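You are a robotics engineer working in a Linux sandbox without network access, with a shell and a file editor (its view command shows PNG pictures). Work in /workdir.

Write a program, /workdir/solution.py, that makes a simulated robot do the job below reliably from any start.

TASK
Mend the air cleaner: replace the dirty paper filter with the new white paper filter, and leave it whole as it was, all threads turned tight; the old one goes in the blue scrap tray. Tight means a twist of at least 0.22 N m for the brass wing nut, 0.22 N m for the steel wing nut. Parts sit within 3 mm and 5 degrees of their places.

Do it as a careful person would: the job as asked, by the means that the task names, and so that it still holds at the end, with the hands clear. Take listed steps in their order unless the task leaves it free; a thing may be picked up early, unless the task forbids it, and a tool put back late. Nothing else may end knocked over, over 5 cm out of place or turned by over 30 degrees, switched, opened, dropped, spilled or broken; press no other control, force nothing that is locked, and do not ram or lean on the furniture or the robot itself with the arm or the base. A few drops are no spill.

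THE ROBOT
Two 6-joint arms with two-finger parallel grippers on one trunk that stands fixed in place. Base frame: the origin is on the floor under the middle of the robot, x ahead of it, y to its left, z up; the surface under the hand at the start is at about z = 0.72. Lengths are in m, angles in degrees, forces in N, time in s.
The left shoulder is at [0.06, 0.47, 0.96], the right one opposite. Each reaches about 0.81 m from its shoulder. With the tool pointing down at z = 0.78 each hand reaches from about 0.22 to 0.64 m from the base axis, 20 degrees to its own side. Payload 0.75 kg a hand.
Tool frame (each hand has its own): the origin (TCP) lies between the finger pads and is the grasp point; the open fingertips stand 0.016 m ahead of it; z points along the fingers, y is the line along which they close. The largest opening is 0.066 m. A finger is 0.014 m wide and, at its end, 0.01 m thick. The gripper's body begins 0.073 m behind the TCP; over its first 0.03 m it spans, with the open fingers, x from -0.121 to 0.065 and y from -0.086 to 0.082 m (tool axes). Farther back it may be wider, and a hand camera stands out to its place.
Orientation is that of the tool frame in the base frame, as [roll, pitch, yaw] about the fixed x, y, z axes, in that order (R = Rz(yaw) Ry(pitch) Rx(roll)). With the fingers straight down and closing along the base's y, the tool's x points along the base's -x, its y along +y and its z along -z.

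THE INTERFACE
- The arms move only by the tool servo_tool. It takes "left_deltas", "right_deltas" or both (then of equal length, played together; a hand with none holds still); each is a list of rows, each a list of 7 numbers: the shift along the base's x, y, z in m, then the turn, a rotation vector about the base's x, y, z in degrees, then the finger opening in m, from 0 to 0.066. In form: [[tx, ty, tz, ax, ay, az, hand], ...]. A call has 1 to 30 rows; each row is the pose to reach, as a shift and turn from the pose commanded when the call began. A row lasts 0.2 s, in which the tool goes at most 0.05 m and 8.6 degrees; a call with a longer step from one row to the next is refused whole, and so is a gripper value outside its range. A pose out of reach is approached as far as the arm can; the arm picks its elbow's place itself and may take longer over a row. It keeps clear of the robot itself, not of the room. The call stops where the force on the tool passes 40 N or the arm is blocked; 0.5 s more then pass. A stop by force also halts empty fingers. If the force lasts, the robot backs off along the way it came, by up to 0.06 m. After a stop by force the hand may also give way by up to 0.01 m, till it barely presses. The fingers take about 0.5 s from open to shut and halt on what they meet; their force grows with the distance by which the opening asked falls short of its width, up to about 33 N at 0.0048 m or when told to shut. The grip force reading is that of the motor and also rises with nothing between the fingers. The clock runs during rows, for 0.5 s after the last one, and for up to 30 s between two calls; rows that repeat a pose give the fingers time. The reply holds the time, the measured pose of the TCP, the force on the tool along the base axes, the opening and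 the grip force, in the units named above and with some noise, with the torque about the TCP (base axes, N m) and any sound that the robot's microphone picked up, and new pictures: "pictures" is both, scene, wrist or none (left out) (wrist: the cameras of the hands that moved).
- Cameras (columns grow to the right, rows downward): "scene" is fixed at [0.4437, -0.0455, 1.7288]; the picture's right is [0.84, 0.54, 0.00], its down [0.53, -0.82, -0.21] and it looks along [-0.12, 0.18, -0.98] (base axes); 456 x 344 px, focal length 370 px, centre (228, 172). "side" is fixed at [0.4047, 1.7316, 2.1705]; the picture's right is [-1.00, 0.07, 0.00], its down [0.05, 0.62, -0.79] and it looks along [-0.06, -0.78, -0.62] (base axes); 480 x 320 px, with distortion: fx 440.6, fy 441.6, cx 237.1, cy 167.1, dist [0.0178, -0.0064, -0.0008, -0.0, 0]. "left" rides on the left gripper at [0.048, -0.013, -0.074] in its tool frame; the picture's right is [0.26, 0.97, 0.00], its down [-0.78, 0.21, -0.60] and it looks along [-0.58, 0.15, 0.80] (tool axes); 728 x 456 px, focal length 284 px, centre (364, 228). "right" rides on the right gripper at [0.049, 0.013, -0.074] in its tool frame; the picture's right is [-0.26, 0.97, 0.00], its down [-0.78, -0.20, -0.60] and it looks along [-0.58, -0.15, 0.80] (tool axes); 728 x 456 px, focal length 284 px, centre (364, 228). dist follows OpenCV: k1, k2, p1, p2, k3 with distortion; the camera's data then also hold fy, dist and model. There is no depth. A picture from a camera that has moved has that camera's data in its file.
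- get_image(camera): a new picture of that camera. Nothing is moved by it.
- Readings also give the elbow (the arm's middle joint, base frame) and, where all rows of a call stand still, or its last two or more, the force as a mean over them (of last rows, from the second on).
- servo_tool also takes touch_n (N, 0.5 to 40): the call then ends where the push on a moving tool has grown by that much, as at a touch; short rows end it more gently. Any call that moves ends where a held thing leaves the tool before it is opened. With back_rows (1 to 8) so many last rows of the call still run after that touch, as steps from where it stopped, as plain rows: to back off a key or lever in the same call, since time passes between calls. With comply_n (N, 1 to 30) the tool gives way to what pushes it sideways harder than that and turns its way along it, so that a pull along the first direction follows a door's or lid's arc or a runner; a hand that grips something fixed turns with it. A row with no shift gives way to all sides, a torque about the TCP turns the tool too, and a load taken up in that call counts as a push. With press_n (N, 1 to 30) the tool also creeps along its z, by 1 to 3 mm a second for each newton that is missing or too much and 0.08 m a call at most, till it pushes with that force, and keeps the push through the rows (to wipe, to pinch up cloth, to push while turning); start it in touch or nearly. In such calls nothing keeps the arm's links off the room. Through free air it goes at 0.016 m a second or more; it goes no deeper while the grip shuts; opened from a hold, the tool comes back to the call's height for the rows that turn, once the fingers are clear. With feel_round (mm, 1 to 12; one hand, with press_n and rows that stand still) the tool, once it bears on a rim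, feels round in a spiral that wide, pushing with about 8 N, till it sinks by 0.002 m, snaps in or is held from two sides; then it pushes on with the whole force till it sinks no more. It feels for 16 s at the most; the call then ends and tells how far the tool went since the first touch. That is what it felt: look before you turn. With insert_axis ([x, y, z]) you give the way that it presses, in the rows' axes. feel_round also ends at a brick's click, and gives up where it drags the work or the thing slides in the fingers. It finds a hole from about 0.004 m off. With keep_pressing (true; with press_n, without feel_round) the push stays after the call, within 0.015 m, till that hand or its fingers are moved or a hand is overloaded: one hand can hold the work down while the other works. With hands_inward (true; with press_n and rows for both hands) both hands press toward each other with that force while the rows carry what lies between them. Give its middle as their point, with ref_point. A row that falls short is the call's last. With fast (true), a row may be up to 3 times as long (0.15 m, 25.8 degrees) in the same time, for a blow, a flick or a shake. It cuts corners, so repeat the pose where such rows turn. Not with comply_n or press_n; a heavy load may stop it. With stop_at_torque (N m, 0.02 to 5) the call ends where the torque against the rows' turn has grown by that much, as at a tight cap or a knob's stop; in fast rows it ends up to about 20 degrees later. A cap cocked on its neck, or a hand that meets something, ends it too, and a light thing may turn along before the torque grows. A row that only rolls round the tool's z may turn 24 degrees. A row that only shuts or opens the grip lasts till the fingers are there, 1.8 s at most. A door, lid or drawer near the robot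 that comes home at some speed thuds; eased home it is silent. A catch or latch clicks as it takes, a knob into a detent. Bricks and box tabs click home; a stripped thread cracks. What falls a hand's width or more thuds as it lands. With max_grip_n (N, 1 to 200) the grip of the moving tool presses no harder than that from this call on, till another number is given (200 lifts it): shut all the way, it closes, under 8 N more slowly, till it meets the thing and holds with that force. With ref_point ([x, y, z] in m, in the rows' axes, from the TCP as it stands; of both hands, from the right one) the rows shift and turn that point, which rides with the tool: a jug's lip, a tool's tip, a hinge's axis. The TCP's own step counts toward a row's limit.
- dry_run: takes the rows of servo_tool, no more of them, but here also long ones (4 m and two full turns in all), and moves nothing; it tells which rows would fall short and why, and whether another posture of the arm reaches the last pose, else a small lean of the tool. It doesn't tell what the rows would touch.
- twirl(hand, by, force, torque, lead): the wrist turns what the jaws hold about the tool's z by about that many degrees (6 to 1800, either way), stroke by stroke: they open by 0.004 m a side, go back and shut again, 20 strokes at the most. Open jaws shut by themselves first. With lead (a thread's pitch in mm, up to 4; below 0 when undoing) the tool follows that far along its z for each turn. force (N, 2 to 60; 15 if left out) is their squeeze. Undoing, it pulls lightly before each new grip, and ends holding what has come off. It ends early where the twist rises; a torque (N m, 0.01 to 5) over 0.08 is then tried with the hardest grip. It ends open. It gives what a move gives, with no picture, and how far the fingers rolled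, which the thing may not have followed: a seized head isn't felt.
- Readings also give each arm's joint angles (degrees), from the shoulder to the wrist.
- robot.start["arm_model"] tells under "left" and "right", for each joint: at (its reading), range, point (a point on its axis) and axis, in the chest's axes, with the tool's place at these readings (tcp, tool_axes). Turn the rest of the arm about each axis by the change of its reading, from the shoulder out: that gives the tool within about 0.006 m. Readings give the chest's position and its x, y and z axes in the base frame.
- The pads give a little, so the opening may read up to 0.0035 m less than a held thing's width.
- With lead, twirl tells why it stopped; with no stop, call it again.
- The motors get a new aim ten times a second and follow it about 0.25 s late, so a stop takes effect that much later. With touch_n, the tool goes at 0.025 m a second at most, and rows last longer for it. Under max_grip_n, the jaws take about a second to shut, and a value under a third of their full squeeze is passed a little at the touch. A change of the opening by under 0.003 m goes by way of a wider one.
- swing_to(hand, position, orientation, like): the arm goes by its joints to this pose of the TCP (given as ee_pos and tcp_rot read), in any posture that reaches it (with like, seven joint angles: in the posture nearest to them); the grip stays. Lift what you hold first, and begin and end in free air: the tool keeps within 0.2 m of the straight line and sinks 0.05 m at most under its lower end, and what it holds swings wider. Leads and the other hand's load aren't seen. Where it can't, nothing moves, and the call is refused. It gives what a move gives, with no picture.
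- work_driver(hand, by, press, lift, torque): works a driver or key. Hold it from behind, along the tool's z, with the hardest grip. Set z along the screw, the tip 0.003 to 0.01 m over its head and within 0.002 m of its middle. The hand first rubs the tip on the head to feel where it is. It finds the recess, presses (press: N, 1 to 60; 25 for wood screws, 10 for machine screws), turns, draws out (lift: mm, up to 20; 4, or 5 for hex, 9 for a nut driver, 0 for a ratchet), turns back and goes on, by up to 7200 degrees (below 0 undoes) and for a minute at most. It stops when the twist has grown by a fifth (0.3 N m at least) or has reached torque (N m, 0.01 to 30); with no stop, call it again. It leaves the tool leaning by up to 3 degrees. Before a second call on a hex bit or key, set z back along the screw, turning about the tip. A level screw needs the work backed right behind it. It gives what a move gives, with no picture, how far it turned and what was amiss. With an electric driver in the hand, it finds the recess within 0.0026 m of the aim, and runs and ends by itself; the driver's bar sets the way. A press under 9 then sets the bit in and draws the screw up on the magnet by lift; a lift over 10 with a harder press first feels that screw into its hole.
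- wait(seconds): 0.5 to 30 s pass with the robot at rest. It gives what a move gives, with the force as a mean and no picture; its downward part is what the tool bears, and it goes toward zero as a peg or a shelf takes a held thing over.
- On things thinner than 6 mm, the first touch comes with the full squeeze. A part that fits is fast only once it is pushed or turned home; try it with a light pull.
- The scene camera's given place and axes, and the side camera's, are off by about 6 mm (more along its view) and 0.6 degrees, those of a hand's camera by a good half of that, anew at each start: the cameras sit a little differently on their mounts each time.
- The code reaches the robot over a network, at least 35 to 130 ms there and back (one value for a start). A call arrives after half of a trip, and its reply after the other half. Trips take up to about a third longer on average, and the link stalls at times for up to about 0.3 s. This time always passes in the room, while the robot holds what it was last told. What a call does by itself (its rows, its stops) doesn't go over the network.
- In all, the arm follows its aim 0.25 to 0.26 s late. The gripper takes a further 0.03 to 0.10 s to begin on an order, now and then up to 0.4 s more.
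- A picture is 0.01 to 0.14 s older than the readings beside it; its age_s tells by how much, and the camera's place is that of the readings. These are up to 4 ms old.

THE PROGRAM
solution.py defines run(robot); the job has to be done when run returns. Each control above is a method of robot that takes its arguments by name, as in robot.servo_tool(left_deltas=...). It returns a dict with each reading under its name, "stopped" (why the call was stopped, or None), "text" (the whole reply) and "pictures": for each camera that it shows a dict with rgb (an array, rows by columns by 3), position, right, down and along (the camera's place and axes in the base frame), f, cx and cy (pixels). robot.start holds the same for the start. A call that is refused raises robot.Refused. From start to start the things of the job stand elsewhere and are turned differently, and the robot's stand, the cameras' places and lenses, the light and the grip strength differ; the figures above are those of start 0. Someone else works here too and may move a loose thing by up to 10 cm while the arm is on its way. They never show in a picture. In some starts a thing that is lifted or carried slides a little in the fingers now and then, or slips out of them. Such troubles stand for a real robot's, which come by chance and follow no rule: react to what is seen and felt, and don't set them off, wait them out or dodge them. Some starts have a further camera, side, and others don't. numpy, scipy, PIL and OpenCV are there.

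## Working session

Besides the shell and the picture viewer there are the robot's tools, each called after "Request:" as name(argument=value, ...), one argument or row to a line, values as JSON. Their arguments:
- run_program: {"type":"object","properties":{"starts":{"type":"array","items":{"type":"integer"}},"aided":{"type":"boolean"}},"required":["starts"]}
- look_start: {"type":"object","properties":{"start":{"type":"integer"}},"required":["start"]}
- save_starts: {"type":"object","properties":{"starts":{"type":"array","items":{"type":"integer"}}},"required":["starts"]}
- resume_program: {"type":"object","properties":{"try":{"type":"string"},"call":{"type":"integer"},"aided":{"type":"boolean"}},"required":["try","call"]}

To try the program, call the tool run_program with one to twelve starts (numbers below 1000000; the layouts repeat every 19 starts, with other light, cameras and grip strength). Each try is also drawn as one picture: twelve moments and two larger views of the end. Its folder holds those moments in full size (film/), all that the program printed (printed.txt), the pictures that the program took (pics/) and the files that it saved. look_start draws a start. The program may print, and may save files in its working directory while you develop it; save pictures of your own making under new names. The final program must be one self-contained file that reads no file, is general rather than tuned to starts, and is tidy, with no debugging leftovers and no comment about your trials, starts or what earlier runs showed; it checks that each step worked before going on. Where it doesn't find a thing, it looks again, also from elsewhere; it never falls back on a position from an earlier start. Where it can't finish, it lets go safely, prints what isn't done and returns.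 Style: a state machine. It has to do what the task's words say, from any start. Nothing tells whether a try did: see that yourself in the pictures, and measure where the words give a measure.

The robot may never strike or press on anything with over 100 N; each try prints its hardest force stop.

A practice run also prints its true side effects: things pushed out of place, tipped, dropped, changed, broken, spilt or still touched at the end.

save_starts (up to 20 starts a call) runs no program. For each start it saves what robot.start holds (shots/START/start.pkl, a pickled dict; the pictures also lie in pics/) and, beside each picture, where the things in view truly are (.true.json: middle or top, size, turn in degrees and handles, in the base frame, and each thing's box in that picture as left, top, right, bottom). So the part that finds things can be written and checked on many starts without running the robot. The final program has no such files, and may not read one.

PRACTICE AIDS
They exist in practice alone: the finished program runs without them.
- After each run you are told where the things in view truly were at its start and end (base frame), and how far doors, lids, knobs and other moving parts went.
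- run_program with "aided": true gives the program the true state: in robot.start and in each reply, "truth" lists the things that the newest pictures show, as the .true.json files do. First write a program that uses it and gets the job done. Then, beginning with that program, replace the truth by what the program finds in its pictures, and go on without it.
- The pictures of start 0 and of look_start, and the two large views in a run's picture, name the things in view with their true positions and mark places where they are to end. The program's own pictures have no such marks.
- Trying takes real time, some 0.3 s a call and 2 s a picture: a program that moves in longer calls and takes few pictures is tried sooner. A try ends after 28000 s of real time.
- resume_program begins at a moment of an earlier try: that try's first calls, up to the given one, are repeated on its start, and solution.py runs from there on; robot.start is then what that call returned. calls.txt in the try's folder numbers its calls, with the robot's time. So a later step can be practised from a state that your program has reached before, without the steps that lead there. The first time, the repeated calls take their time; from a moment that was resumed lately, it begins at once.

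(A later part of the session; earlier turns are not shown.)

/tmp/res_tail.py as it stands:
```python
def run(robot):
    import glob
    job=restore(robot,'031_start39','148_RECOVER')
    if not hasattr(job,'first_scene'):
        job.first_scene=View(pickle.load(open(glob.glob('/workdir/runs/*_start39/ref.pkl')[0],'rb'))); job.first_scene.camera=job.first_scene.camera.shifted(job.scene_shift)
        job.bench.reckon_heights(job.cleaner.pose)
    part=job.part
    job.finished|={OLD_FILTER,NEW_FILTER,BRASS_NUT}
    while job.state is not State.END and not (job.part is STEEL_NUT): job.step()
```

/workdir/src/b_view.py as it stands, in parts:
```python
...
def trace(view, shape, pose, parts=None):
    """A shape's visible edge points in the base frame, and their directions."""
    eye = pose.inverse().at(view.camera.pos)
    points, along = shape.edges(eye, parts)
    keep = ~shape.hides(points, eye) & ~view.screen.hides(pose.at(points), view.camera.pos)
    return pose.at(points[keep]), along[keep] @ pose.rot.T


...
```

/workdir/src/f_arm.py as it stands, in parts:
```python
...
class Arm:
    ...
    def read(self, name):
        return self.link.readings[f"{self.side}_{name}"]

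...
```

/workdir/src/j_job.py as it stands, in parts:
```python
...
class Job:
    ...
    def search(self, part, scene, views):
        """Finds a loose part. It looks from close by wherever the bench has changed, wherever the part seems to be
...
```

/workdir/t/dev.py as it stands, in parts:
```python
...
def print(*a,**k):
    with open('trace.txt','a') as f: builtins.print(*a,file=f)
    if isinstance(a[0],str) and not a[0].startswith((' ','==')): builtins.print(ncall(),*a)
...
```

```bash
cd /workdir && cat > t/seat.py <<'E'
import glob,re,sys
name=sys.argv[1]; short={'cover':'cover','new filter':'white','foam sleeve':'foam'}[name]
for d in sorted(glob.glob('runs/0[34]*_start*')):
    if int(d[5:8])<39: continue
    try: T=open(d+'/trace.txt').read()
    except: continue
    for m in re.finditer(r'== (\d+) PUT_ON %s.*?\n(.*?)(== \d+ CHECK.*?\n(.*?))?== \d+ (CHOOSE|RECOVER)'%name,T,re.S):
        dips=re.findall(r'dip F \[\S+ \S+ (\S+)\] h (\S+) at \[\s*(\S+)\s+(\S+)',m[2]); sl=re.findall(r'slide (\w+) .*? (\S+)\] h (\S+)',m[2])
        ck=m[4] or ''
        b=re.search(r'bears %s (.*)'%name,ck); t=re.search(short+r'@[^|]*',ck); i=re.search(r'inspect (\w+).*\]\s+([\d. ]+)',ck)
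        print(d[5:],m[1],'dips',' '.join(f'{h}({f})' for f,h,x,y in dips if float(h)<(85 if short!='foam' else 100)),'end',sl and sl[-1][2],'|',re.sub(r'\s+',' ',b[1])[:60] if b else '','|',t and t[0])
E
python3 t/seat.py cover;  grep -H BREAK runs/047_start147/trace.txt | tail -1 | cut -c300-
```

```text
039_start57 812 dips 84.9(-0.1) end 65.8 | True [ 0.4 -0. 0.5] 0.91 c0.89 | cover@[ 1 -1] z66 t0 
039_start58 596 dips  end 65.9 | True [ 0.1 -0.2 0.5] 0.74 c0.89 | cover@[ 1 -1] z66 t0 
039_start63 591 dips  end 70.0 | True [ 1. -0.1 2.8] 0.94 c0.89 | cover@[1 0] z68 t2 
039_start63 669 dips  end 65.9 | True [-0.8 -0.1 -0.3] 0.89 c0.91 | cover@[0 1] z66 t0 
039_start66 558 dips  end 92.4 |  | None
039_start66 602 dips  end 68.0 | True [ 1. 0.3 -0.5] 0.83 c0.91 | cover@[ 1 -1] z66 t0 
039_start71 763 dips  end 67.0 | True [0. 0.5 0.6] 0.92 c0.92 | cover@[0 1] z66 t0 
039_start72 635 dips  end 67.9 | True [-0.2 0. -0.2] 0.91 c0.89 | cover@[1 0] z66 t0 
039_start74 659 dips  end 66.5 | True [-0.5 -0.5 0.7] 0.92 c0.92 | cover@[0 1] z66 t0 
040_start79 548 dips 65.5(5.1) end 65.3 | True [0.1 0.1 0.7] 0.93 c0.9 | cover@[ 0 -1] z66 t0 
040_start83 605 dips 65.3(2.0) end 65.1 | True [-0.7 0.3 0.4] 0.88 c0.89 | cover@[1 0] z66 t0 
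040_start84 537 dips 69.7(7.9) 66.0(2.8) end 66.0 | True [-0.1 0.1 0.8] 0.93 c0.89 | cover@[ 0 -1] z66 t0 
040_start87 581 dips 67.9(5.7) end 67.1 | True [-3.8 -2.3 2.5] 0.65 c0.9 | cover@[0 2] z66 t3 
040_start87 692 dips  end 91.0 |  | None
040_start87 815 dips  end 115.1 |  | None
040_start87 847 dips  end 113.8 |  | None
040_start87 927 dips 65.8(5.8) end 65.3 | True [-0.5 -0.6 0.3] 0.83 c0.91 | cover@[-1  1] z66 t0 
040_start89 729 dips 69.0(4.6) end 68.7 | True [ 0.3 -0.9 -0.3] 0.92 c0.94 | cover@[ 0 -1] z66 t0 
040_start90 564 dips 70.2(5.3) 64.8(4.1) end 64.3 | True [ 1. -1.2 4.3] c0.8 | cover@[0 1] z67 t3 
040_start90 666 dips 69.4(4.3) 67.1(3.5) end 65.8 | True [0.3 0.3 0.4] 0.89 c0.89 | cover@[0 0] z66 t0 
040_start92 626 dips 65.3(7.4) end 65.5 | True [-0.1 0. 0.7] 0.91 c0.88 | cover@[ 0 -1] z66 t0 
040_start94 610 dips 66.8(6.5) end 66.1 | True [-0. 0.1 0.7] 0.95 c0.92 | cover@[1 0] z66 t0 
043_start139 532 dips 66.0(3.0) end 65.5 | True [ 1. -0.7 0.4] 0.92 c0.91 | cover@[0 0] z66 t0 
043_start142 572 dips 65.0(4.4) end 64.8 | True [-0. 0.2 0.5] 0.89 c0.9 | cover@[ 1 -1] z66 t0 
043_start146 593 dips 64.8(3.0) end 64.4 | True [0. 0.6 0.2] 0.88 c0.89 | cover@[ 0 -1] z66 t0 
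043_start147 707 dips 66.4(1.8) end 65.8 | True [ 0.1 -0.5 0.1] 0.93 c0.91 | cover@[0 0] z66 t0 
043_start150 589 dips 65.9(0.6) end 65.7 | True [0.3 0.3 0.6] 0.93 c0.89 | cover@[1 0] z66 t0 
043_start39 537 dips 65.5(8.0) end 65.0 | True [ 0.7 -1.1 0.1] 0.94 c0.92 | cover@[-1 -1] z66 t0 
043_start72 556 dips 64.7(6.2) end 65.1 | True [-0.3 0. 0.4] 0.87 c0.89 | cover@[0 0] z66 t0 
043_start87 581 dips 65.4(6.9) end 65.1 | True [0. 0. 0.8] 0.92 c0.9 | cover@[ 1 -1] z66 t0 
047_start147 801 dips 65.7(3.8) end 65.1 | True [-0.2 -0.3 0.9] 0.96 c0.91 | cover@[1 1] z66 t0 
047_start152 615 dips 65.9(2.2) end 64.3 | True [ 0.4 -0.2 0.5] 0.92 c0.9 | cover@[ 1 -1] z66 t0 
047_start153 594 dips 65.2(6.1) end 64.6 | True [ 0.3 -1.1 0.4] 0.94 c0.9 | cover@[-1  0] z66 t0 
047_start157 740 dips 63.9(0.0) end 63.0 | True [ 0.4 -0.6 0.5] 0.88 c0.88 | cover@[ 0 -1] z66 t0 
047_start160 571 dips 68.0(8.9) end 67.2 | True [-1.4 -0.7 1.5] 0.66 c0.9 | cover@[0 1] z67 t2 
047_start165 642 dips 64.2(2.8) end 63.7 | True [-0.6 0.5 1.2] 0.88 c0.83 | cover@[1 0] z66 t0 
047_start166 646 dips 66.9(5.9) end 66.9 | True [-0.8 -0.1 0.4] 0.91 c0.89 | cover@[0 1] z66 t0 
047_start53 642 dips 64.3(2.6) end 63.4 | True [ 0.4 -0.1 -0.1] 0.88 c0.89 | cover@[ 1 -1] z66 t0 
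047_start58 599 dips 65.7(7.6) end 64.9 | True [-1.1 -0.8 0.3] 0.91 c0.88 | cover@[-1  1] z66 t0 
.2, 0.04), (65.3, -0.04), (65.0, -0.05), (64.3, -0.08), (64.3, -0.05), (63.7, -0.06), (62.8, -0.15), (62.4, -0.12), (62.0, -0.13), (61.2, -0.15), (60.1, -0.21), (59.5, -0.18), (58.8, -0.21), (58.6, -0.17), (58.1, -0.19), (57.5, -0.21), (55.9, -0.2), (53.8, -0.22), (51.8, -0.23), (49.4, -0.09)]
```

```bash
cd /workdir; ls; wc -l src/*.py; cat mk.sh res.sh tq.sh tr.sh
```

```text
__pycache__
cal_c.py
cal_d.py
cal_f.py
cal_n.py
cal_n2.py
cal_n3.py
cal_s.py
chk1.py
chk2.py
dev2.py
devh.py
devlib.py
ed.py
fin.py
holdt.py
id1.py
id2.py
id3.py
kin.py
lagh.py
lagstat.py
lagv.py
lagw.py
last.sh
lg.py
mk.sh
mont.py
off.py
old
ov.py
pics
res.sh
runs
shots
show.py
solution.py
src
start0
t
tmp
topv.py
tq.sh
tr.sh
trayt.py
vdev.py
vv.py
x.py
   90 src/a_base.py
  320 src/b_view.py
   52 src/c_fingers.py
  246 src/d_things.py
  249 src/f_arm.py
  125 src/g_eye.py
  214 src/h_world.py
  143 src/i_plan.py
  559 src/j_job.py
 1998 total
#!/bin/bash
# usage: mk.sh tail.py
cd /workdir; cat src/*.py devh.py "$@" > solution.py; python3 -m py_compile solution.py && echo built
#!/bin/bash
# res.sh run ckname [stop-expression] : build a resuming solution
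cd /workdir; st=${1##*_}
cat > /tmp/res_tail.py <<EOT
def run(robot):
    import glob
    job=restore(robot,'$1','$2')
    if not hasattr(job,'first_scene'):
        job.first_scene=View(pickle.load(open(glob.glob('/workdir/runs/*_$st/ref.pkl')[0],'rb'))); job.first_scene.camera=job.first_scene.camera.shifted(job.scene_shift)
        job.bench.reckon_heights(job.cleaner.pose)
    part=job.part
    ${4:-pass}
    while job.state is not State.END and not (${3:-False}): job.step()
EOT
./mk.sh t/dev.py /tmp/res_tail.py
#!/bin/bash
# compact trace: truth lines reduced to the parts on the stud
cd /workdir; ./tr.sh $1 $2 $3 400 | grep -v ' turn False' | python3 -c "
import sys,re
for l in sys.stdin:
    l=l.rstrip()
    if l.startswith(' T '):
        k=[x.strip() for x in l[3:].split('|') if '@' in x]
        if k and '$4'!='n': print('    T',' | '.join(k))
    else: print(re.sub(r'site \[.*?\] y\S+ sag \[.*?\] ','',l).replace('array','')[:200])"
#!/bin/bash
# tr.sh run from to [width]
cd /workdir; awk -v a=${2:-0} -v b=${3:-99999} '{n=($1=="==")?$2:$1; if (n ~ /^[0-9]+$/) cur=n+0; if (cur>=a && cur<=b) print}' runs/$1*/trace.txt | sed 's/  */ /g; s/\[ /[/g; s/ \]/]/g' | cut -c1-${4:-230}
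```

```bash
cd /workdir; cat src/j_job.py
```

```text
# ---------------------------------------------------------------- the job

TIGHT_TWIST = 0.45  # N m beyond the wrist's own friction
MOST_TROUBLES = MOST_DETOURS = 8  # with any one part
NO_POINTS = np.zeros((0, 3))


class State(Enum):
    SURVEY = auto()
    CHOOSE = auto()
    GRASP = auto()
    UNSCREW = auto()
    LIFT_OFF = auto()
    SET_DOWN = auto()
    PICK_UP = auto()
    PUT_ON = auto()
    TIGHTEN = auto()
    CHECK = auto()
    RECOVER = auto()
    LEAVE = auto()
    END = auto()


class Job:
    """The state machine. Each state is a method that returns the next state or raises Trouble."""

    def __init__(self, robot):
        self.link = Link(robot)
        self.hands = [Hand(self.link, side) for side in ("left", "right")]
        self.cleaner, self.bench = Cleaner(), Bench()
        self.planner = Planner(self.hands, self.cleaner, self.bench)
        self.part = self.plan = self.first_scene = None
        self.finished = set()  # the parts that are where they are to end
        self.troubles, self.detours = Counter(), Counter()
        self.surveyed = False
        self.state = self.failed = State.SURVEY

    @property
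    def hand(self):
        return self.plan.hand

    @property
    def fitting(self):
        return OLD_FILTER in self.finished

    def step(self):
        try:
            self.state = getattr(self, self.state.name.lower())()
        except Exception as trouble:
            print(f"{self.state.name}: {trouble}")
            self.troubles[self.part] += 1
            if self.plan:
                self.planner.failures[self.part, self.hand, self.plan.lean] += 1
            self.surveyed = False
            if self.state is not State.RECOVER:
                self.failed = self.state
            self.state = State.LEAVE if self.troubles[self.part] > MOST_TROUBLES else State.RECOVER

    # ------------------------------------------------------------ looking round and choosing

    def survey(self):
        """Finds the cleaner, the tray and the loose parts whose places aren't known, and maps the bench."""
        for hand in self.hands:
            hand.rest()
        self.surveyed = True
        scene = View(self.link.call("get_image", camera="scene")["pictures"]["scene"])
        if self.first_scene is None:
            rough = found(standing_fits(scene, self.cleaner.thing, Pose([0.45, 0, BENCH_Z]), 0.42, 0.003))
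            if rough is None:
                raise Trouble("the cleaner is not to be seen")
            self.cleaner.pose = Pose(rough.pos, about_z(rough.yaw))
        lost = self.forget(self.part)
        views = []
        for hand in reversed(self.hands):
            self.use(hand)
            for ahead, aside in ((-0.03, 0.14), (0.06, 0.3)):
                point = self.cleaner.pose.pos + [ahead, aside * hand.outward, 0.3]
                hand.go(hand.chain.eased(grasp_pose(point, 0, 0)))
                if ahead < 0 and lost and self.cleaner.bears(hand, lost):
                    return State.CHOOSE
                views.append(self.inspect(hand) if ahead < 0 else hand.look())
        if self.first_scene is None:
            self.first_scene = scene
            scene.camera = scene.camera.shifted((self.cleaner.pose.pos - rough.pos) * [1, 1, 0])
        scene.camera = self.first_scene.camera
        if not self.fitting:
            self.bench.tray = self.sighting([scene] + views, TRAY) or self.bench.tray
            if self.bench.tray is None:
                raise Trouble("the tray is not to be seen")
        for part in (NEW_FILTER, *TAKING_ORDER):
            if part not in (*self.cleaner.parts, *self.bench.standing, *self.finished):
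                self.bench.standing[part] = self.search(part, scene, views)
        self.bench.draw([scene] + views, self.cleaner.pose)
        return State.CHOOSE

    def forget(self, part):
        """Gives up what is known of an unfinished part's place. Returns the part if it may be on the stud."""
        if part is None or part in self.finished or self.bench.standing.pop(part, None):
            return None
        self.cleaner.parts.pop(part, None)
        return part

    def sighting(self, views, thing):
        """The pose in which a thing seems to stand anywhere on the bench, going by some pictures, or None."""
        middle = Pose([*self.cleaner.pose.pos[:2], BENCH_Z])
        pose = found(entry for view in views for entry in standing_fits(view, thing, middle, 0.45))
        return pose and Pose([*pose.pos[:2], BENCH_Z], about_z(pose.yaw))

    def search(self, part, scene, views):
        """Finds a loose part. It looks from close by wherever the bench has changed, wherever the part seems to be
        and round the cleaner, first with the nearer hand and then with the other."""
        middle = self.cleaner.pose.pos
        points = self.bench.changes(self.first_scene, scene, middle)[:5]
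        if pose := self.sighting(views + [scene], part):
            points.append(pose.pos)
        for rank in range(len(self.hands)):
            fits = (entry for point in points + [middle] for entry in self.look_over(point, rank, part))
            if pose := found(fits, 0.78 if part.is_round else 0.7, 0.86):
                return pose
        raise Trouble(f"the {part.name} is not to be seen")

    def look_over(self, point, rank, part):
        """Fits of a part round a point, as one of the hands sees it from above."""
        hand = sorted(self.hands, key=lambda hand: np.linalg.norm(point - hand.chain.shoulder))[rank]
        heading = hand.chain.azimuth(point)
        over = hand.chain.eased(grasp_pose([*point[:2], BENCH_Z] + about_z(heading) @ [-0.045, 0, 0.235], heading, 0))
        if hand.chain.reaches(over):
            self.use(hand)
            hand.go(over)
            for pose, support in loose_fits(hand.look(), part, point, 0.09):
                others = [self.cleaner.pose, *self.bench.standing.values()]
                if all(np.linalg.norm((pose.at(part.middle) - other.pos)[:2]) > part.radius for other in others):
                    yield pose, support

    def choose(self):
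        """Picks the next part, the hand for it and its way."""
        on = self.cleaner.parts
        if not self.surveyed:
            return State.SURVEY
        if self.fitting:
            self.part = next((part for part in FITTING_ORDER if part not in self.finished), None)
        else:
            self.part = next((part for part in TAKING_ORDER if part in on), OLD_FILTER)
        if self.part is None:
            return State.LEAVE
        needs_hand = self.part.is_round == (self.failed is State.CHECK)  # to be seated anew, or to be tightened
        if self.fitting and self.part in on and self.cleaner.seats(self.part) and not needs_hand:
            return State.CHECK
        for kept_free in (self.kept_free(), NO_POINTS):
            if plan := self.plan_for(self.part, kept_free) or self.plan_detour(self.part, kept_free):
                self.plan = plan
                return State.GRASP if self.part in on else State.PICK_UP
        raise Trouble(f"no hand can take the {self.part.name} to its next place")

    @property
    def tray_spots(self):
        return self.bench.tray.at(grid([0, -0.012, 0.012], [0, -0.012, 0.012], [0.004]))

    def plan_for(self, part, kept_free):
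        """The direct way for a part, if there is one."""
        if part is NEW_FILTER or self.fitting:
            return self.planner.to_cleaner(part)
        if part is OLD_FILTER:
            return self.planner.to_bench(part, self.tray_spots)
        return self.planner.to_bench(part, self.bench.spots(part, self.cleaner.pose, kept_free))

    def plan_detour(self, part, kept_free):
        """A way to a spot from which the other hand, or the same in another posture, can take a part on."""
        takers = list(self.planner.at_cleaner(part))
        if part is OLD_FILTER:
            takers = [(hand, lean) for hand in self.hands for lean in (20, 30, 0)
                      if self.planner.at_bench(hand, lean, part, self.tray_spots)]
        if self.detours[part] >= MOST_DETOURS:
            return None
        spots = self.bench.spots(part, self.cleaner.pose, kept_free)
        plan = self.planner.to_takers(part, spots, takers) or self.planner.turned_round(part, spots)
        self.detours[part] += plan is not None
        return plan

    def kept_free(self):
        """Points that will be needed for the parts that have the least choice of places."""
        points = NO_POINTS
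        for part in (OLD_FILTER, NEW_FILTER, BRASS_NUT):
            plan = part not in self.finished and part is not self.part and self.plan_for(part, points)
            for stop in (plan.take, plan.leave) if plan else ():
                spot = self.cleaner.pose.pos + UP * part.seat if stop.spot is None else stop.spot
                tool = grasp_pose(spot + UP * part.pad, stop.heading, plan.lean)
                round_it = spot + circle(part.radius + 0.02, 0, 16)[0]
                points = np.vstack([points, tool.at(hand_outline(part.opening)), round_it])
        return points

    def use(self, hand):
        for other in self.hands:
            if other is not hand:
                other.rest()

    def inspect(self, hand):
        """Looks at the cleaner, and farther round its place if it isn't there."""
        view = self.cleaner.inspect(hand)
        if view is None:
            if pose := found(standing_fits(hand.look(), self.cleaner.thing, self.cleaner.pose, 0.13, 0.008)):
                self.cleaner.pose = pose
                view = self.cleaner.inspect(hand)
        if view is None:
            raise Trouble("the cleaner is not where it was")
        return view

    def see_on_cleaner(self):
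        self.inspect(self.hand)
        part, pose = self.part, self.cleaner.parts[self.part]
        if part.pitch:
            pose = Pose(UP * np.clip(pose.pos[2] - 0.001, part.seat, part.seat + part.travel), about_z(pose.yaw))
        return self.cleaner.pose @ pose

    def see_on_bench(self):
        pose = found(fits_near(self.hand.look(), self.part, self.bench.standing[self.part]))
        if pose is None:
            raise Trouble(f"the {self.part.name} is not where it was")
        self.bench.standing[self.part] = pose
        return pose

    # ------------------------------------------------------------ taking hold

    def take_hold(self, pose, see):
        """Closes in on a part, looking again on the way down, and grips it."""
        hand, part = self.hand, self.part
        self.use(hand)
        hand.opening = part.opening
        way, above = self.way_off(pose), part.height - part.pad + 0.014 if part.is_round else 0.012
        if self.plan.take.slanting:
            above += 0.015
        first = max(0.07, BENCH_Z + STUD_TOP + 0.03 - pose.at(UP * part.pad)[2]) if part in self.cleaner.parts else 0.09
        for gap in [first, above + 0.02] + [above] * 4:
            goal = hand.chain.eased(self.grasp_at(pose).shifted(way * gap), 0.595)
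            (hand.go if gap == first else hand.move)(goal)
            before, pose = pose, see()
            if np.linalg.norm(pose.pos - before.pos) > 0.025:
                raise Trouble(f"the {part.name} has been moved")
            if gap == above and np.linalg.norm(pose.pos - before.pos) < 0.004:
                break
        else:
            raise Trouble(f"the {part.name} is seen at a new place each time")
        point = pose.at(UP * part.pad)
        hand.trim(PAD, point + way * ((hand.pose.at(PAD) - point) @ way), 0.001)
        hand.slide(Pose(point - hand.pose.rot @ PAD, hand.pose.rot), 0.008)
        if (hand.pose.at(PAD) - point) @ way > 0.005:
            raise Trouble(f"the fingers do not get down beside the {part.name}")
        hand.trim(PAD, point, 0.0006, 0.002 if part.is_round else 0.0011)
        hand.grip(0, part.squeeze)
        self.correct_grip()
        hand.part, hand.hold = part, hand.pose.inverse() @ pose
        hand.hold.pos[1] = 0
        hand.relax()

    def correct_grip(self):
        """Takes a nut anew, higher or lower, where the fingers have closed on what is under it or over it."""
        hand, part = self.hand, self.part
        for _ in range(0 if part.is_round else 3):
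            if hand.grips(part):
                break
            target = hand.pose.at(PAD) + UP * np.copysign(0.0025, hand.read("width") - part.width)
            hand.grip(part.opening)
            hand.trim(PAD, target, 0.0008, 0.001)
            hand.grip(0, part.squeeze)
        if not hand.grips(part):
            raise Trouble(f"the fingers did not close on the {part.name} as they should")

    def grasp_at(self, pose):
        heading = self.plan.take.heading
        spin = wrap(pose.yaw - heading, 180) if self.part.pitch and self.part in self.cleaner.parts else 0
        return grasp_pose(pose.at(UP * self.part.pad), heading, self.plan.lean, spin, pose.axis if pose.tilted else UP)

    def way_off(self, pose):
        """The direction from which the hand comes to a part."""
        return -self.grasp_at(pose).axis if self.plan.take.slanting else UP

    def carry_on(self):
        self.hand.see_hold(self.hand.look())
        return State.PUT_ON if self.plan.leave.spot is None else State.SET_DOWN

    def grasp(self):
        """Grips the uppermost part on the cleaner."""
        self.take_hold(self.cleaner.place_of(self.part), self.see_on_cleaner)
        del self.cleaner.parts[self.part]
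        if self.part.is_round:
            return State.LIFT_OFF
        return State.TIGHTEN if self.fitting and self.failed is not State.CHECK else State.UNSCREW

    def pick_up(self):
        """Takes a part from the bench. The cover will hide the cleaner, so for it the hand first measures the cleaner
        from where it will hold it."""
        hand, part = self.hand, self.part
        if part is COVER and self.plan.leave.spot is None:
            self.use(hand)
            hand.go(grasp_pose(self.on_axis(STUD_TOP + 0.035), self.plan.leave.heading, self.plan.lean))
            self.inspect(hand)
        self.take_hold(self.bench.standing[part], self.see_on_bench)
        way = unit(self.way_off(self.bench.standing.pop(part)) + 0.2 * UP)
        hand.move(hand.pose.shifted(way * 0.03 / way[2]), step=0.01)
        return self.carry_on()

    def let_go(self):
        """Opens the fingers and draws them off upward. Returns where the part was left."""
        hand = self.hand
        pose, hand.part = hand.part and hand.held, None
        hand.relax()
        hand.grip(self.part.opening)
        hand.move(hand.raised(hand.pose, min(hand.pose.pos[2] + 0.035, 1.0)), step=0.008)
        return pose

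    # ------------------------------------------------------------ nuts

    def regrip(self, roll, rise):
        """Takes the nut, which has risen so far from its seat, anew half a turn further back. The hand is kept
        on its axis, and takes it the deeper the more room there is under it."""
        hand, nut = self.hand, self.part
        height = self.cleaner.pose.pos[2] + nut.seat + nut.pad + 0.7 * np.clip(rise, 0, nut.travel)
        middle = hand.chain.forward(hand.command - hand.lag.mean(0)).pos
        shift = 0.3 * (hand.pose.pos - middle) * [1, 1, 0]
        shift[2] = np.clip(0.5 * (height - hand.pose.at(PAD)[2]), -0.0015, 0.0015)
        rows = [(1.04 * roll * share, 0, nut.opening) for share in np.linspace(0, 1, 10)]
        hand.spin(rows + [(roll, 1, nut.opening)] * 2 + [(roll, 1, 0)], shift, max_grip_n=nut.squeeze)
        self.correct_grip()

    def turn_to(self, roll, pace, torque):
        """Turns the held nut till the last joint is at an angle. Returns whether a stop on torque ended that."""
        change = roll - self.hand.command[ROLL]
        shares = np.linspace(0, 1, int(abs(change) / pace) + 2)[1:]
        return self.hand.spin([(change * share, 0, 0) for share in shares], stop_at_torque=torque)

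    def undo_to(self, roll, torques):
        """Turns the held nut loose till the last joint is at an angle. Where it binds, it is turned back a little
        and tried again, slowly and with the next of some torques."""
        for torque in torques:
            if not self.turn_to(roll, 22 if torque < 0.3 else 8, torque):
                return
            self.hand.relax()
            self.turn_to(self.hand.command[ROLL] + 25, 8, 0.3)
        raise Trouble(f"the {self.part.name} jams")

    def unscrew(self):
        """Turns a nut off its thread. It is off after enough turns, or as soon as it rises with the hand."""
        hand, nut = self.hand, self.part
        rises = np.arange(min(self.height - nut.seat, nut.travel), nut.travel + 1.6 * nut.pitch, nut.pitch / 2)
        for rise in rises:
            if rise > rises[0]:
                self.regrip(180, rise)
            taken, may_be_tight = hand.pose.pos[2], rise < rises[0] + 0.7 * nut.pitch and rise < nut.travel / 2
            self.undo_to(0 if rise == rises[-1] else -90, (0.8, 0.8) if may_be_tight else (0.25, 0.3, 0.3, 0.5, 0.8))
            if (lifted := hand.pose.pos[2] - taken) > 0.0028:
                break
        hand.hold = hand.pose.inverse() @ self.cleaner.pose @ Pose(UP * (nut.seat + nut.travel + lifted))
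        hand.hold.pos[:2] = 0
        return State.LIFT_OFF

    def tighten(self):
        """Runs the held nut down its thread and turns it tight."""
        hand, nut = self.hand, self.part
        rise, friction = min(self.height - nut.seat, nut.travel), []
        for _ in range(int(2 * nut.travel / nut.pitch) + 8):
            stopped = self.turn_to(90, 9, 0.1)
            idle = float(np.clip(np.median(friction or [0.1]), 0.03, 0.2))
            if (stopped or hand.twist > idle + 0.12) and self.creep(idle):
                break
            friction.append(hand.twist)
            if hand.command[ROLL] > 70:
                rise -= nut.pitch / 2
                self.regrip(-180, rise)
        else:
            raise Trouble(f"the {nut.name} does not come tight")
        hand.grip(nut.opening)
        self.let_go()
        return State.CHECK

    def creep(self, idle):
        """Turns on in small steps till the twist is high enough. Returns False if the nut still runs freely."""
        hand, free = self.hand, 0
        while free < 3 and hand.command[ROLL] < 165:
            missing = idle + TIGHT_TWIST - hand.twist
            if missing < 0:
                return True
            free = free + 1 if hand.twist < idle + 0.05 else 0
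            hand.spin([(min(0.8 + 7 * missing, 3.5), 0, 0)] * 2)
        return False

    # ------------------------------------------------------------ along the stud

    def on_axis(self, height, offset=(0, 0)):
        """The point for the held part's origin at a height on the cleaner."""
        filter_on = self.part is SLEEVE and (self.cleaner.parts.get(OLD_FILTER) or self.cleaner.parts.get(NEW_FILTER))
        middle = filter_on.pos[:2] if filter_on else np.zeros(2)
        return self.cleaner.pose.at([*(middle + offset), height])

    @property
    def height(self):
        """How high the held part's origin is on the cleaner."""
        return self.hand.held.pos[2] - self.cleaner.pose.pos[2]

    def slide_to(self, height, step=0.007):
        return self.hand.slide(self.hand.carrying(self.on_axis(height), self.hand.pose.rot), step)

    def pass_gate(self, gate):
        """Takes the held part up or down through a gate, feeling round it if need be. Returns whether it passed."""
        hand, way = self.hand, np.sign(gate.beyond)
        round_about = 1.3 * gate.play * circle(1.0, 0, 6)[0][[0, 2, 4, 1, 3, 5], :2]
        for offset in np.vstack([np.zeros((3, 2)), round_about]):
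            hand.move(hand.carrying(self.on_axis(gate.height - way * 0.0045, offset), hand.pose.rot), step=0.005)
            self.cleaner.inspect(hand, 0.006)
            point = hand.hold.at(UP * gate.mouth)
            hand.trim(point, self.on_axis(gate.height + gate.mouth, offset), min(0.0005, 0.35 * gate.play))
            hand.dip(point, gate.height + gate.beyond - self.height)
            if way * (self.height - gate.height - gate.through) > 0:
                return True
        return False

    def lift_off(self):
        """Lifts the held part off the stud."""
        hand, part = self.hand, self.part
        if self.plan.take.slanting:
            hand.move(hand.carrying(self.on_axis(self.height + 0.012), hand.pose.rot), step=0.002, learn=False)
        self.cleaner.inspect(hand, 0.006)
        caught = part is SLEEVE and self.height < SLEEVE_EXIT.height + 0.002 and not self.pass_gate(SLEEVE_EXIT)
        if caught or not self.slide_to(STUD_TOP + 0.012):
            raise Trouble(f"the {part.name} does not come off")
        return self.carry_on()

    def look_past(self, rot):
        """Looks at the cleaner past the held part, from where the fingers hide the least of it. For the cover this
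        only shows whether the cleaner has been moved, as it was measured better beforehand."""
        hand, known, sag = self.hand, self.cleaner.pose, self.hand.sag
        aside = unit(rot[:, 1] * [1, 1, 0]) * 0.11
        aside *= np.sign(aside @ (hand.chain.shoulder - known.pos))
        tools = [hand.chain.eased(hand.carrying(self.on_axis(STUD_TOP + 0.025) + about_z(yaw) @ aside, rot))
                 for yaw in span(60, 30)]
        hand.go(max(tools, key=lambda tool: hand.would_see(tool, self.cleaner.thing.shape, known)))
        self.inspect(hand)
        if self.part is COVER and np.linalg.norm(self.cleaner.pose.pos - known.pos) < 0.02:
            self.cleaner.pose, hand.sag = known, sag

    def put_on(self):
        """Takes the held part down the stud to its seat, or a nut to the start of its thread."""
        hand, part, plan = self.hand, self.part, self.plan
        rot = grasp_pose(np.zeros(3), plan.leave.heading, plan.lean).rot
        if part.is_round:
            self.look_past(rot)
        hand.go(hand.chain.eased(hand.carrying(self.on_axis(STUD_TOP + 0.025), rot), 0.595))
        if part.is_round:
            self.cleaner.inspect(hand, 0.008)
        else:
            self.inspect(hand)
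        hand.move(hand.carrying(self.on_axis(STUD_TOP + 0.01), rot), step=0.01)
        rest = part.seat + part.travel
        for gate in part.gates:
            for height in (0.155, 0.125, gate.height + 0.008):
                if gate.height + 0.007 < height < min(self.height - 0.003, STUD_TOP):
                    if not self.slide_to(height):
                        raise Trouble(f"the {part.name} meets something on the cleaner")
                    self.cleaner.inspect(hand, 0.008)
            if not self.pass_gate(gate) and self.height > rest + 0.006:
                raise Trouble(f"the {part.name} does not pass along the stud")
        if part is not SLEEVE and (self.height < rest + 0.012 or self.slide_to(rest + 0.01)):
            self.slide_to(rest - 0.007, 0.004)
        if self.height > rest + (0.0045 if part.pitch else 0.006):
            raise Trouble(f"the {part.name} does not go down to its seat")
        if part.pitch:
            hand.relax()
            return State.TIGHTEN
        self.let_go()
        return State.CHECK

    def check(self):
        """Sees that the part just fitted sits where it belongs. A round part's height shows best from the side."""
        hand, foot = next(hand for hand in self.hands if not hand.resting), self.cleaner.pose.pos
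        if self.part.is_round:
            heading = hand.chain.azimuth(foot) + (0, 30, -30)[self.troubles[self.part] % 3]
            hand.go(hand.chain.eased(grasp_pose(foot + about_z(heading) @ [-0.09, 0, 0.22], heading, 0)))
        if not (self.cleaner.bears(hand, self.part) and self.cleaner.seats(self.part)):
            raise Trouble(f"the {self.part.name} is not on its seat")
        self.finished.add(self.part)
        return State.CHOOSE

    # ------------------------------------------------------------ on the bench

    def set_down(self):
        """Puts the held part on its spot, the dirty filter in the tray."""
        hand, part, spot, axis = self.hand, self.part, self.plan.leave.spot, self.plan.leave.axis
        scrap = part is OLD_FILTER and np.linalg.norm(spot - self.bench.tray.pos) < 0.025
        rot = grasp_pose(np.zeros(3), self.plan.leave.heading, self.plan.lean, axis=axis).rot
        hand.go(hand.carrying(spot + UP * 0.055, rot, axis))
        view = hand.look()
        hand.see_hold(view)
        if scrap:
            tray = find_tray(view.behind(part.shape, hand.held), self.bench.tray, 0.03)
            if tray is None:
                raise Trouble("the tray is not where it was")
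            spot = spot + (tray.pos - self.bench.tray.pos) * [1, 1, 0]
        hand.move(hand.carrying(spot + UP * 0.04, rot, axis))
        if not hand.slide(hand.carrying(spot + UP * 0.012, rot, axis), 0.01):
            raise Trouble(f"something is in the way of the {part.name}")
        if hand.slide(hand.carrying(spot - UP * 0.02, rot, axis), 0.003):
            raise Trouble(f"nothing bears the {part.name}")
        self.bench.standing[part] = Pose(self.let_go().pos, tilt_onto(UP, axis))
        if abs(self.plan.lean) > STEEP:
            return State.SURVEY
        pose = self.see_on_bench()
        if scrap:
            if hand.look().behind(part.shape, pose).share(pose.at(circle(0.036, 0.002)[0]), NO_SHIFT, blue)[0] < 0.7:
                raise Trouble(f"the {part.name} is not in the tray")
            self.finished.add(part)
        return State.CHOOSE

    # ------------------------------------------------------------ trouble and the end

    def recover(self):
        """Gets the hand out of trouble. A part that it still holds is tried again or put down; else all is looked
        at anew."""
        hand = self.plan and self.hand
        if hand and hand.has_part:
            on_stud = np.linalg.norm((hand.held.pos - self.cleaner.pose.pos)[:2]) < 0.015 and self.height < STUD_TOP
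            if self.failed is State.PUT_ON and (not on_stud or self.slide_to(STUD_TOP + 0.012)):
                return State.PUT_ON if self.troubles[self.part] % 2 else self.find_other_spot()
            if not on_stud:
                return self.find_other_spot()
            if self.part.is_round:
                self.slide_to(self.part.seat - 0.007)
        if hand and not hand.resting:
            self.let_go()
        return State.SURVEY

    def find_other_spot(self):
        if self.plan.leave.spot is not None:
            self.bench.shun(self.plan.leave.spot)
        for kept_free in (self.kept_free(), NO_POINTS):
            spots = self.bench.spots(self.part, self.cleaner.pose, kept_free)
            if leave := self.planner.at_bench(self.hand, self.plan.lean, self.part, spots):
                self.plan.leave = leave
                return State.SET_DOWN
        raise Trouble(f"there is no room for the {self.part.name}")

    def leave(self):
        """Puts down whatever is still held, takes the hands away and tells what isn't done."""
        for hand in self.hands:
            with suppress(Exception):
                if hand.has_part and hand.slide(hand.pose.shifted(UP * (BENCH_Z - 0.02 - hand.held.pos[2])), 0.008):
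                    continue
                hand.part = None
                hand.grip(WIDE)
                hand.rest()
        missing = [part.name for part in (OLD_FILTER, *FITTING_ORDER) if part not in self.finished]
        print("not done: " + ", ".join(missing) if missing else "the air cleaner is mended")
        return State.END


def run(robot):
    job = Job(robot)
    while job.state is not State.END:
        job.step()
```

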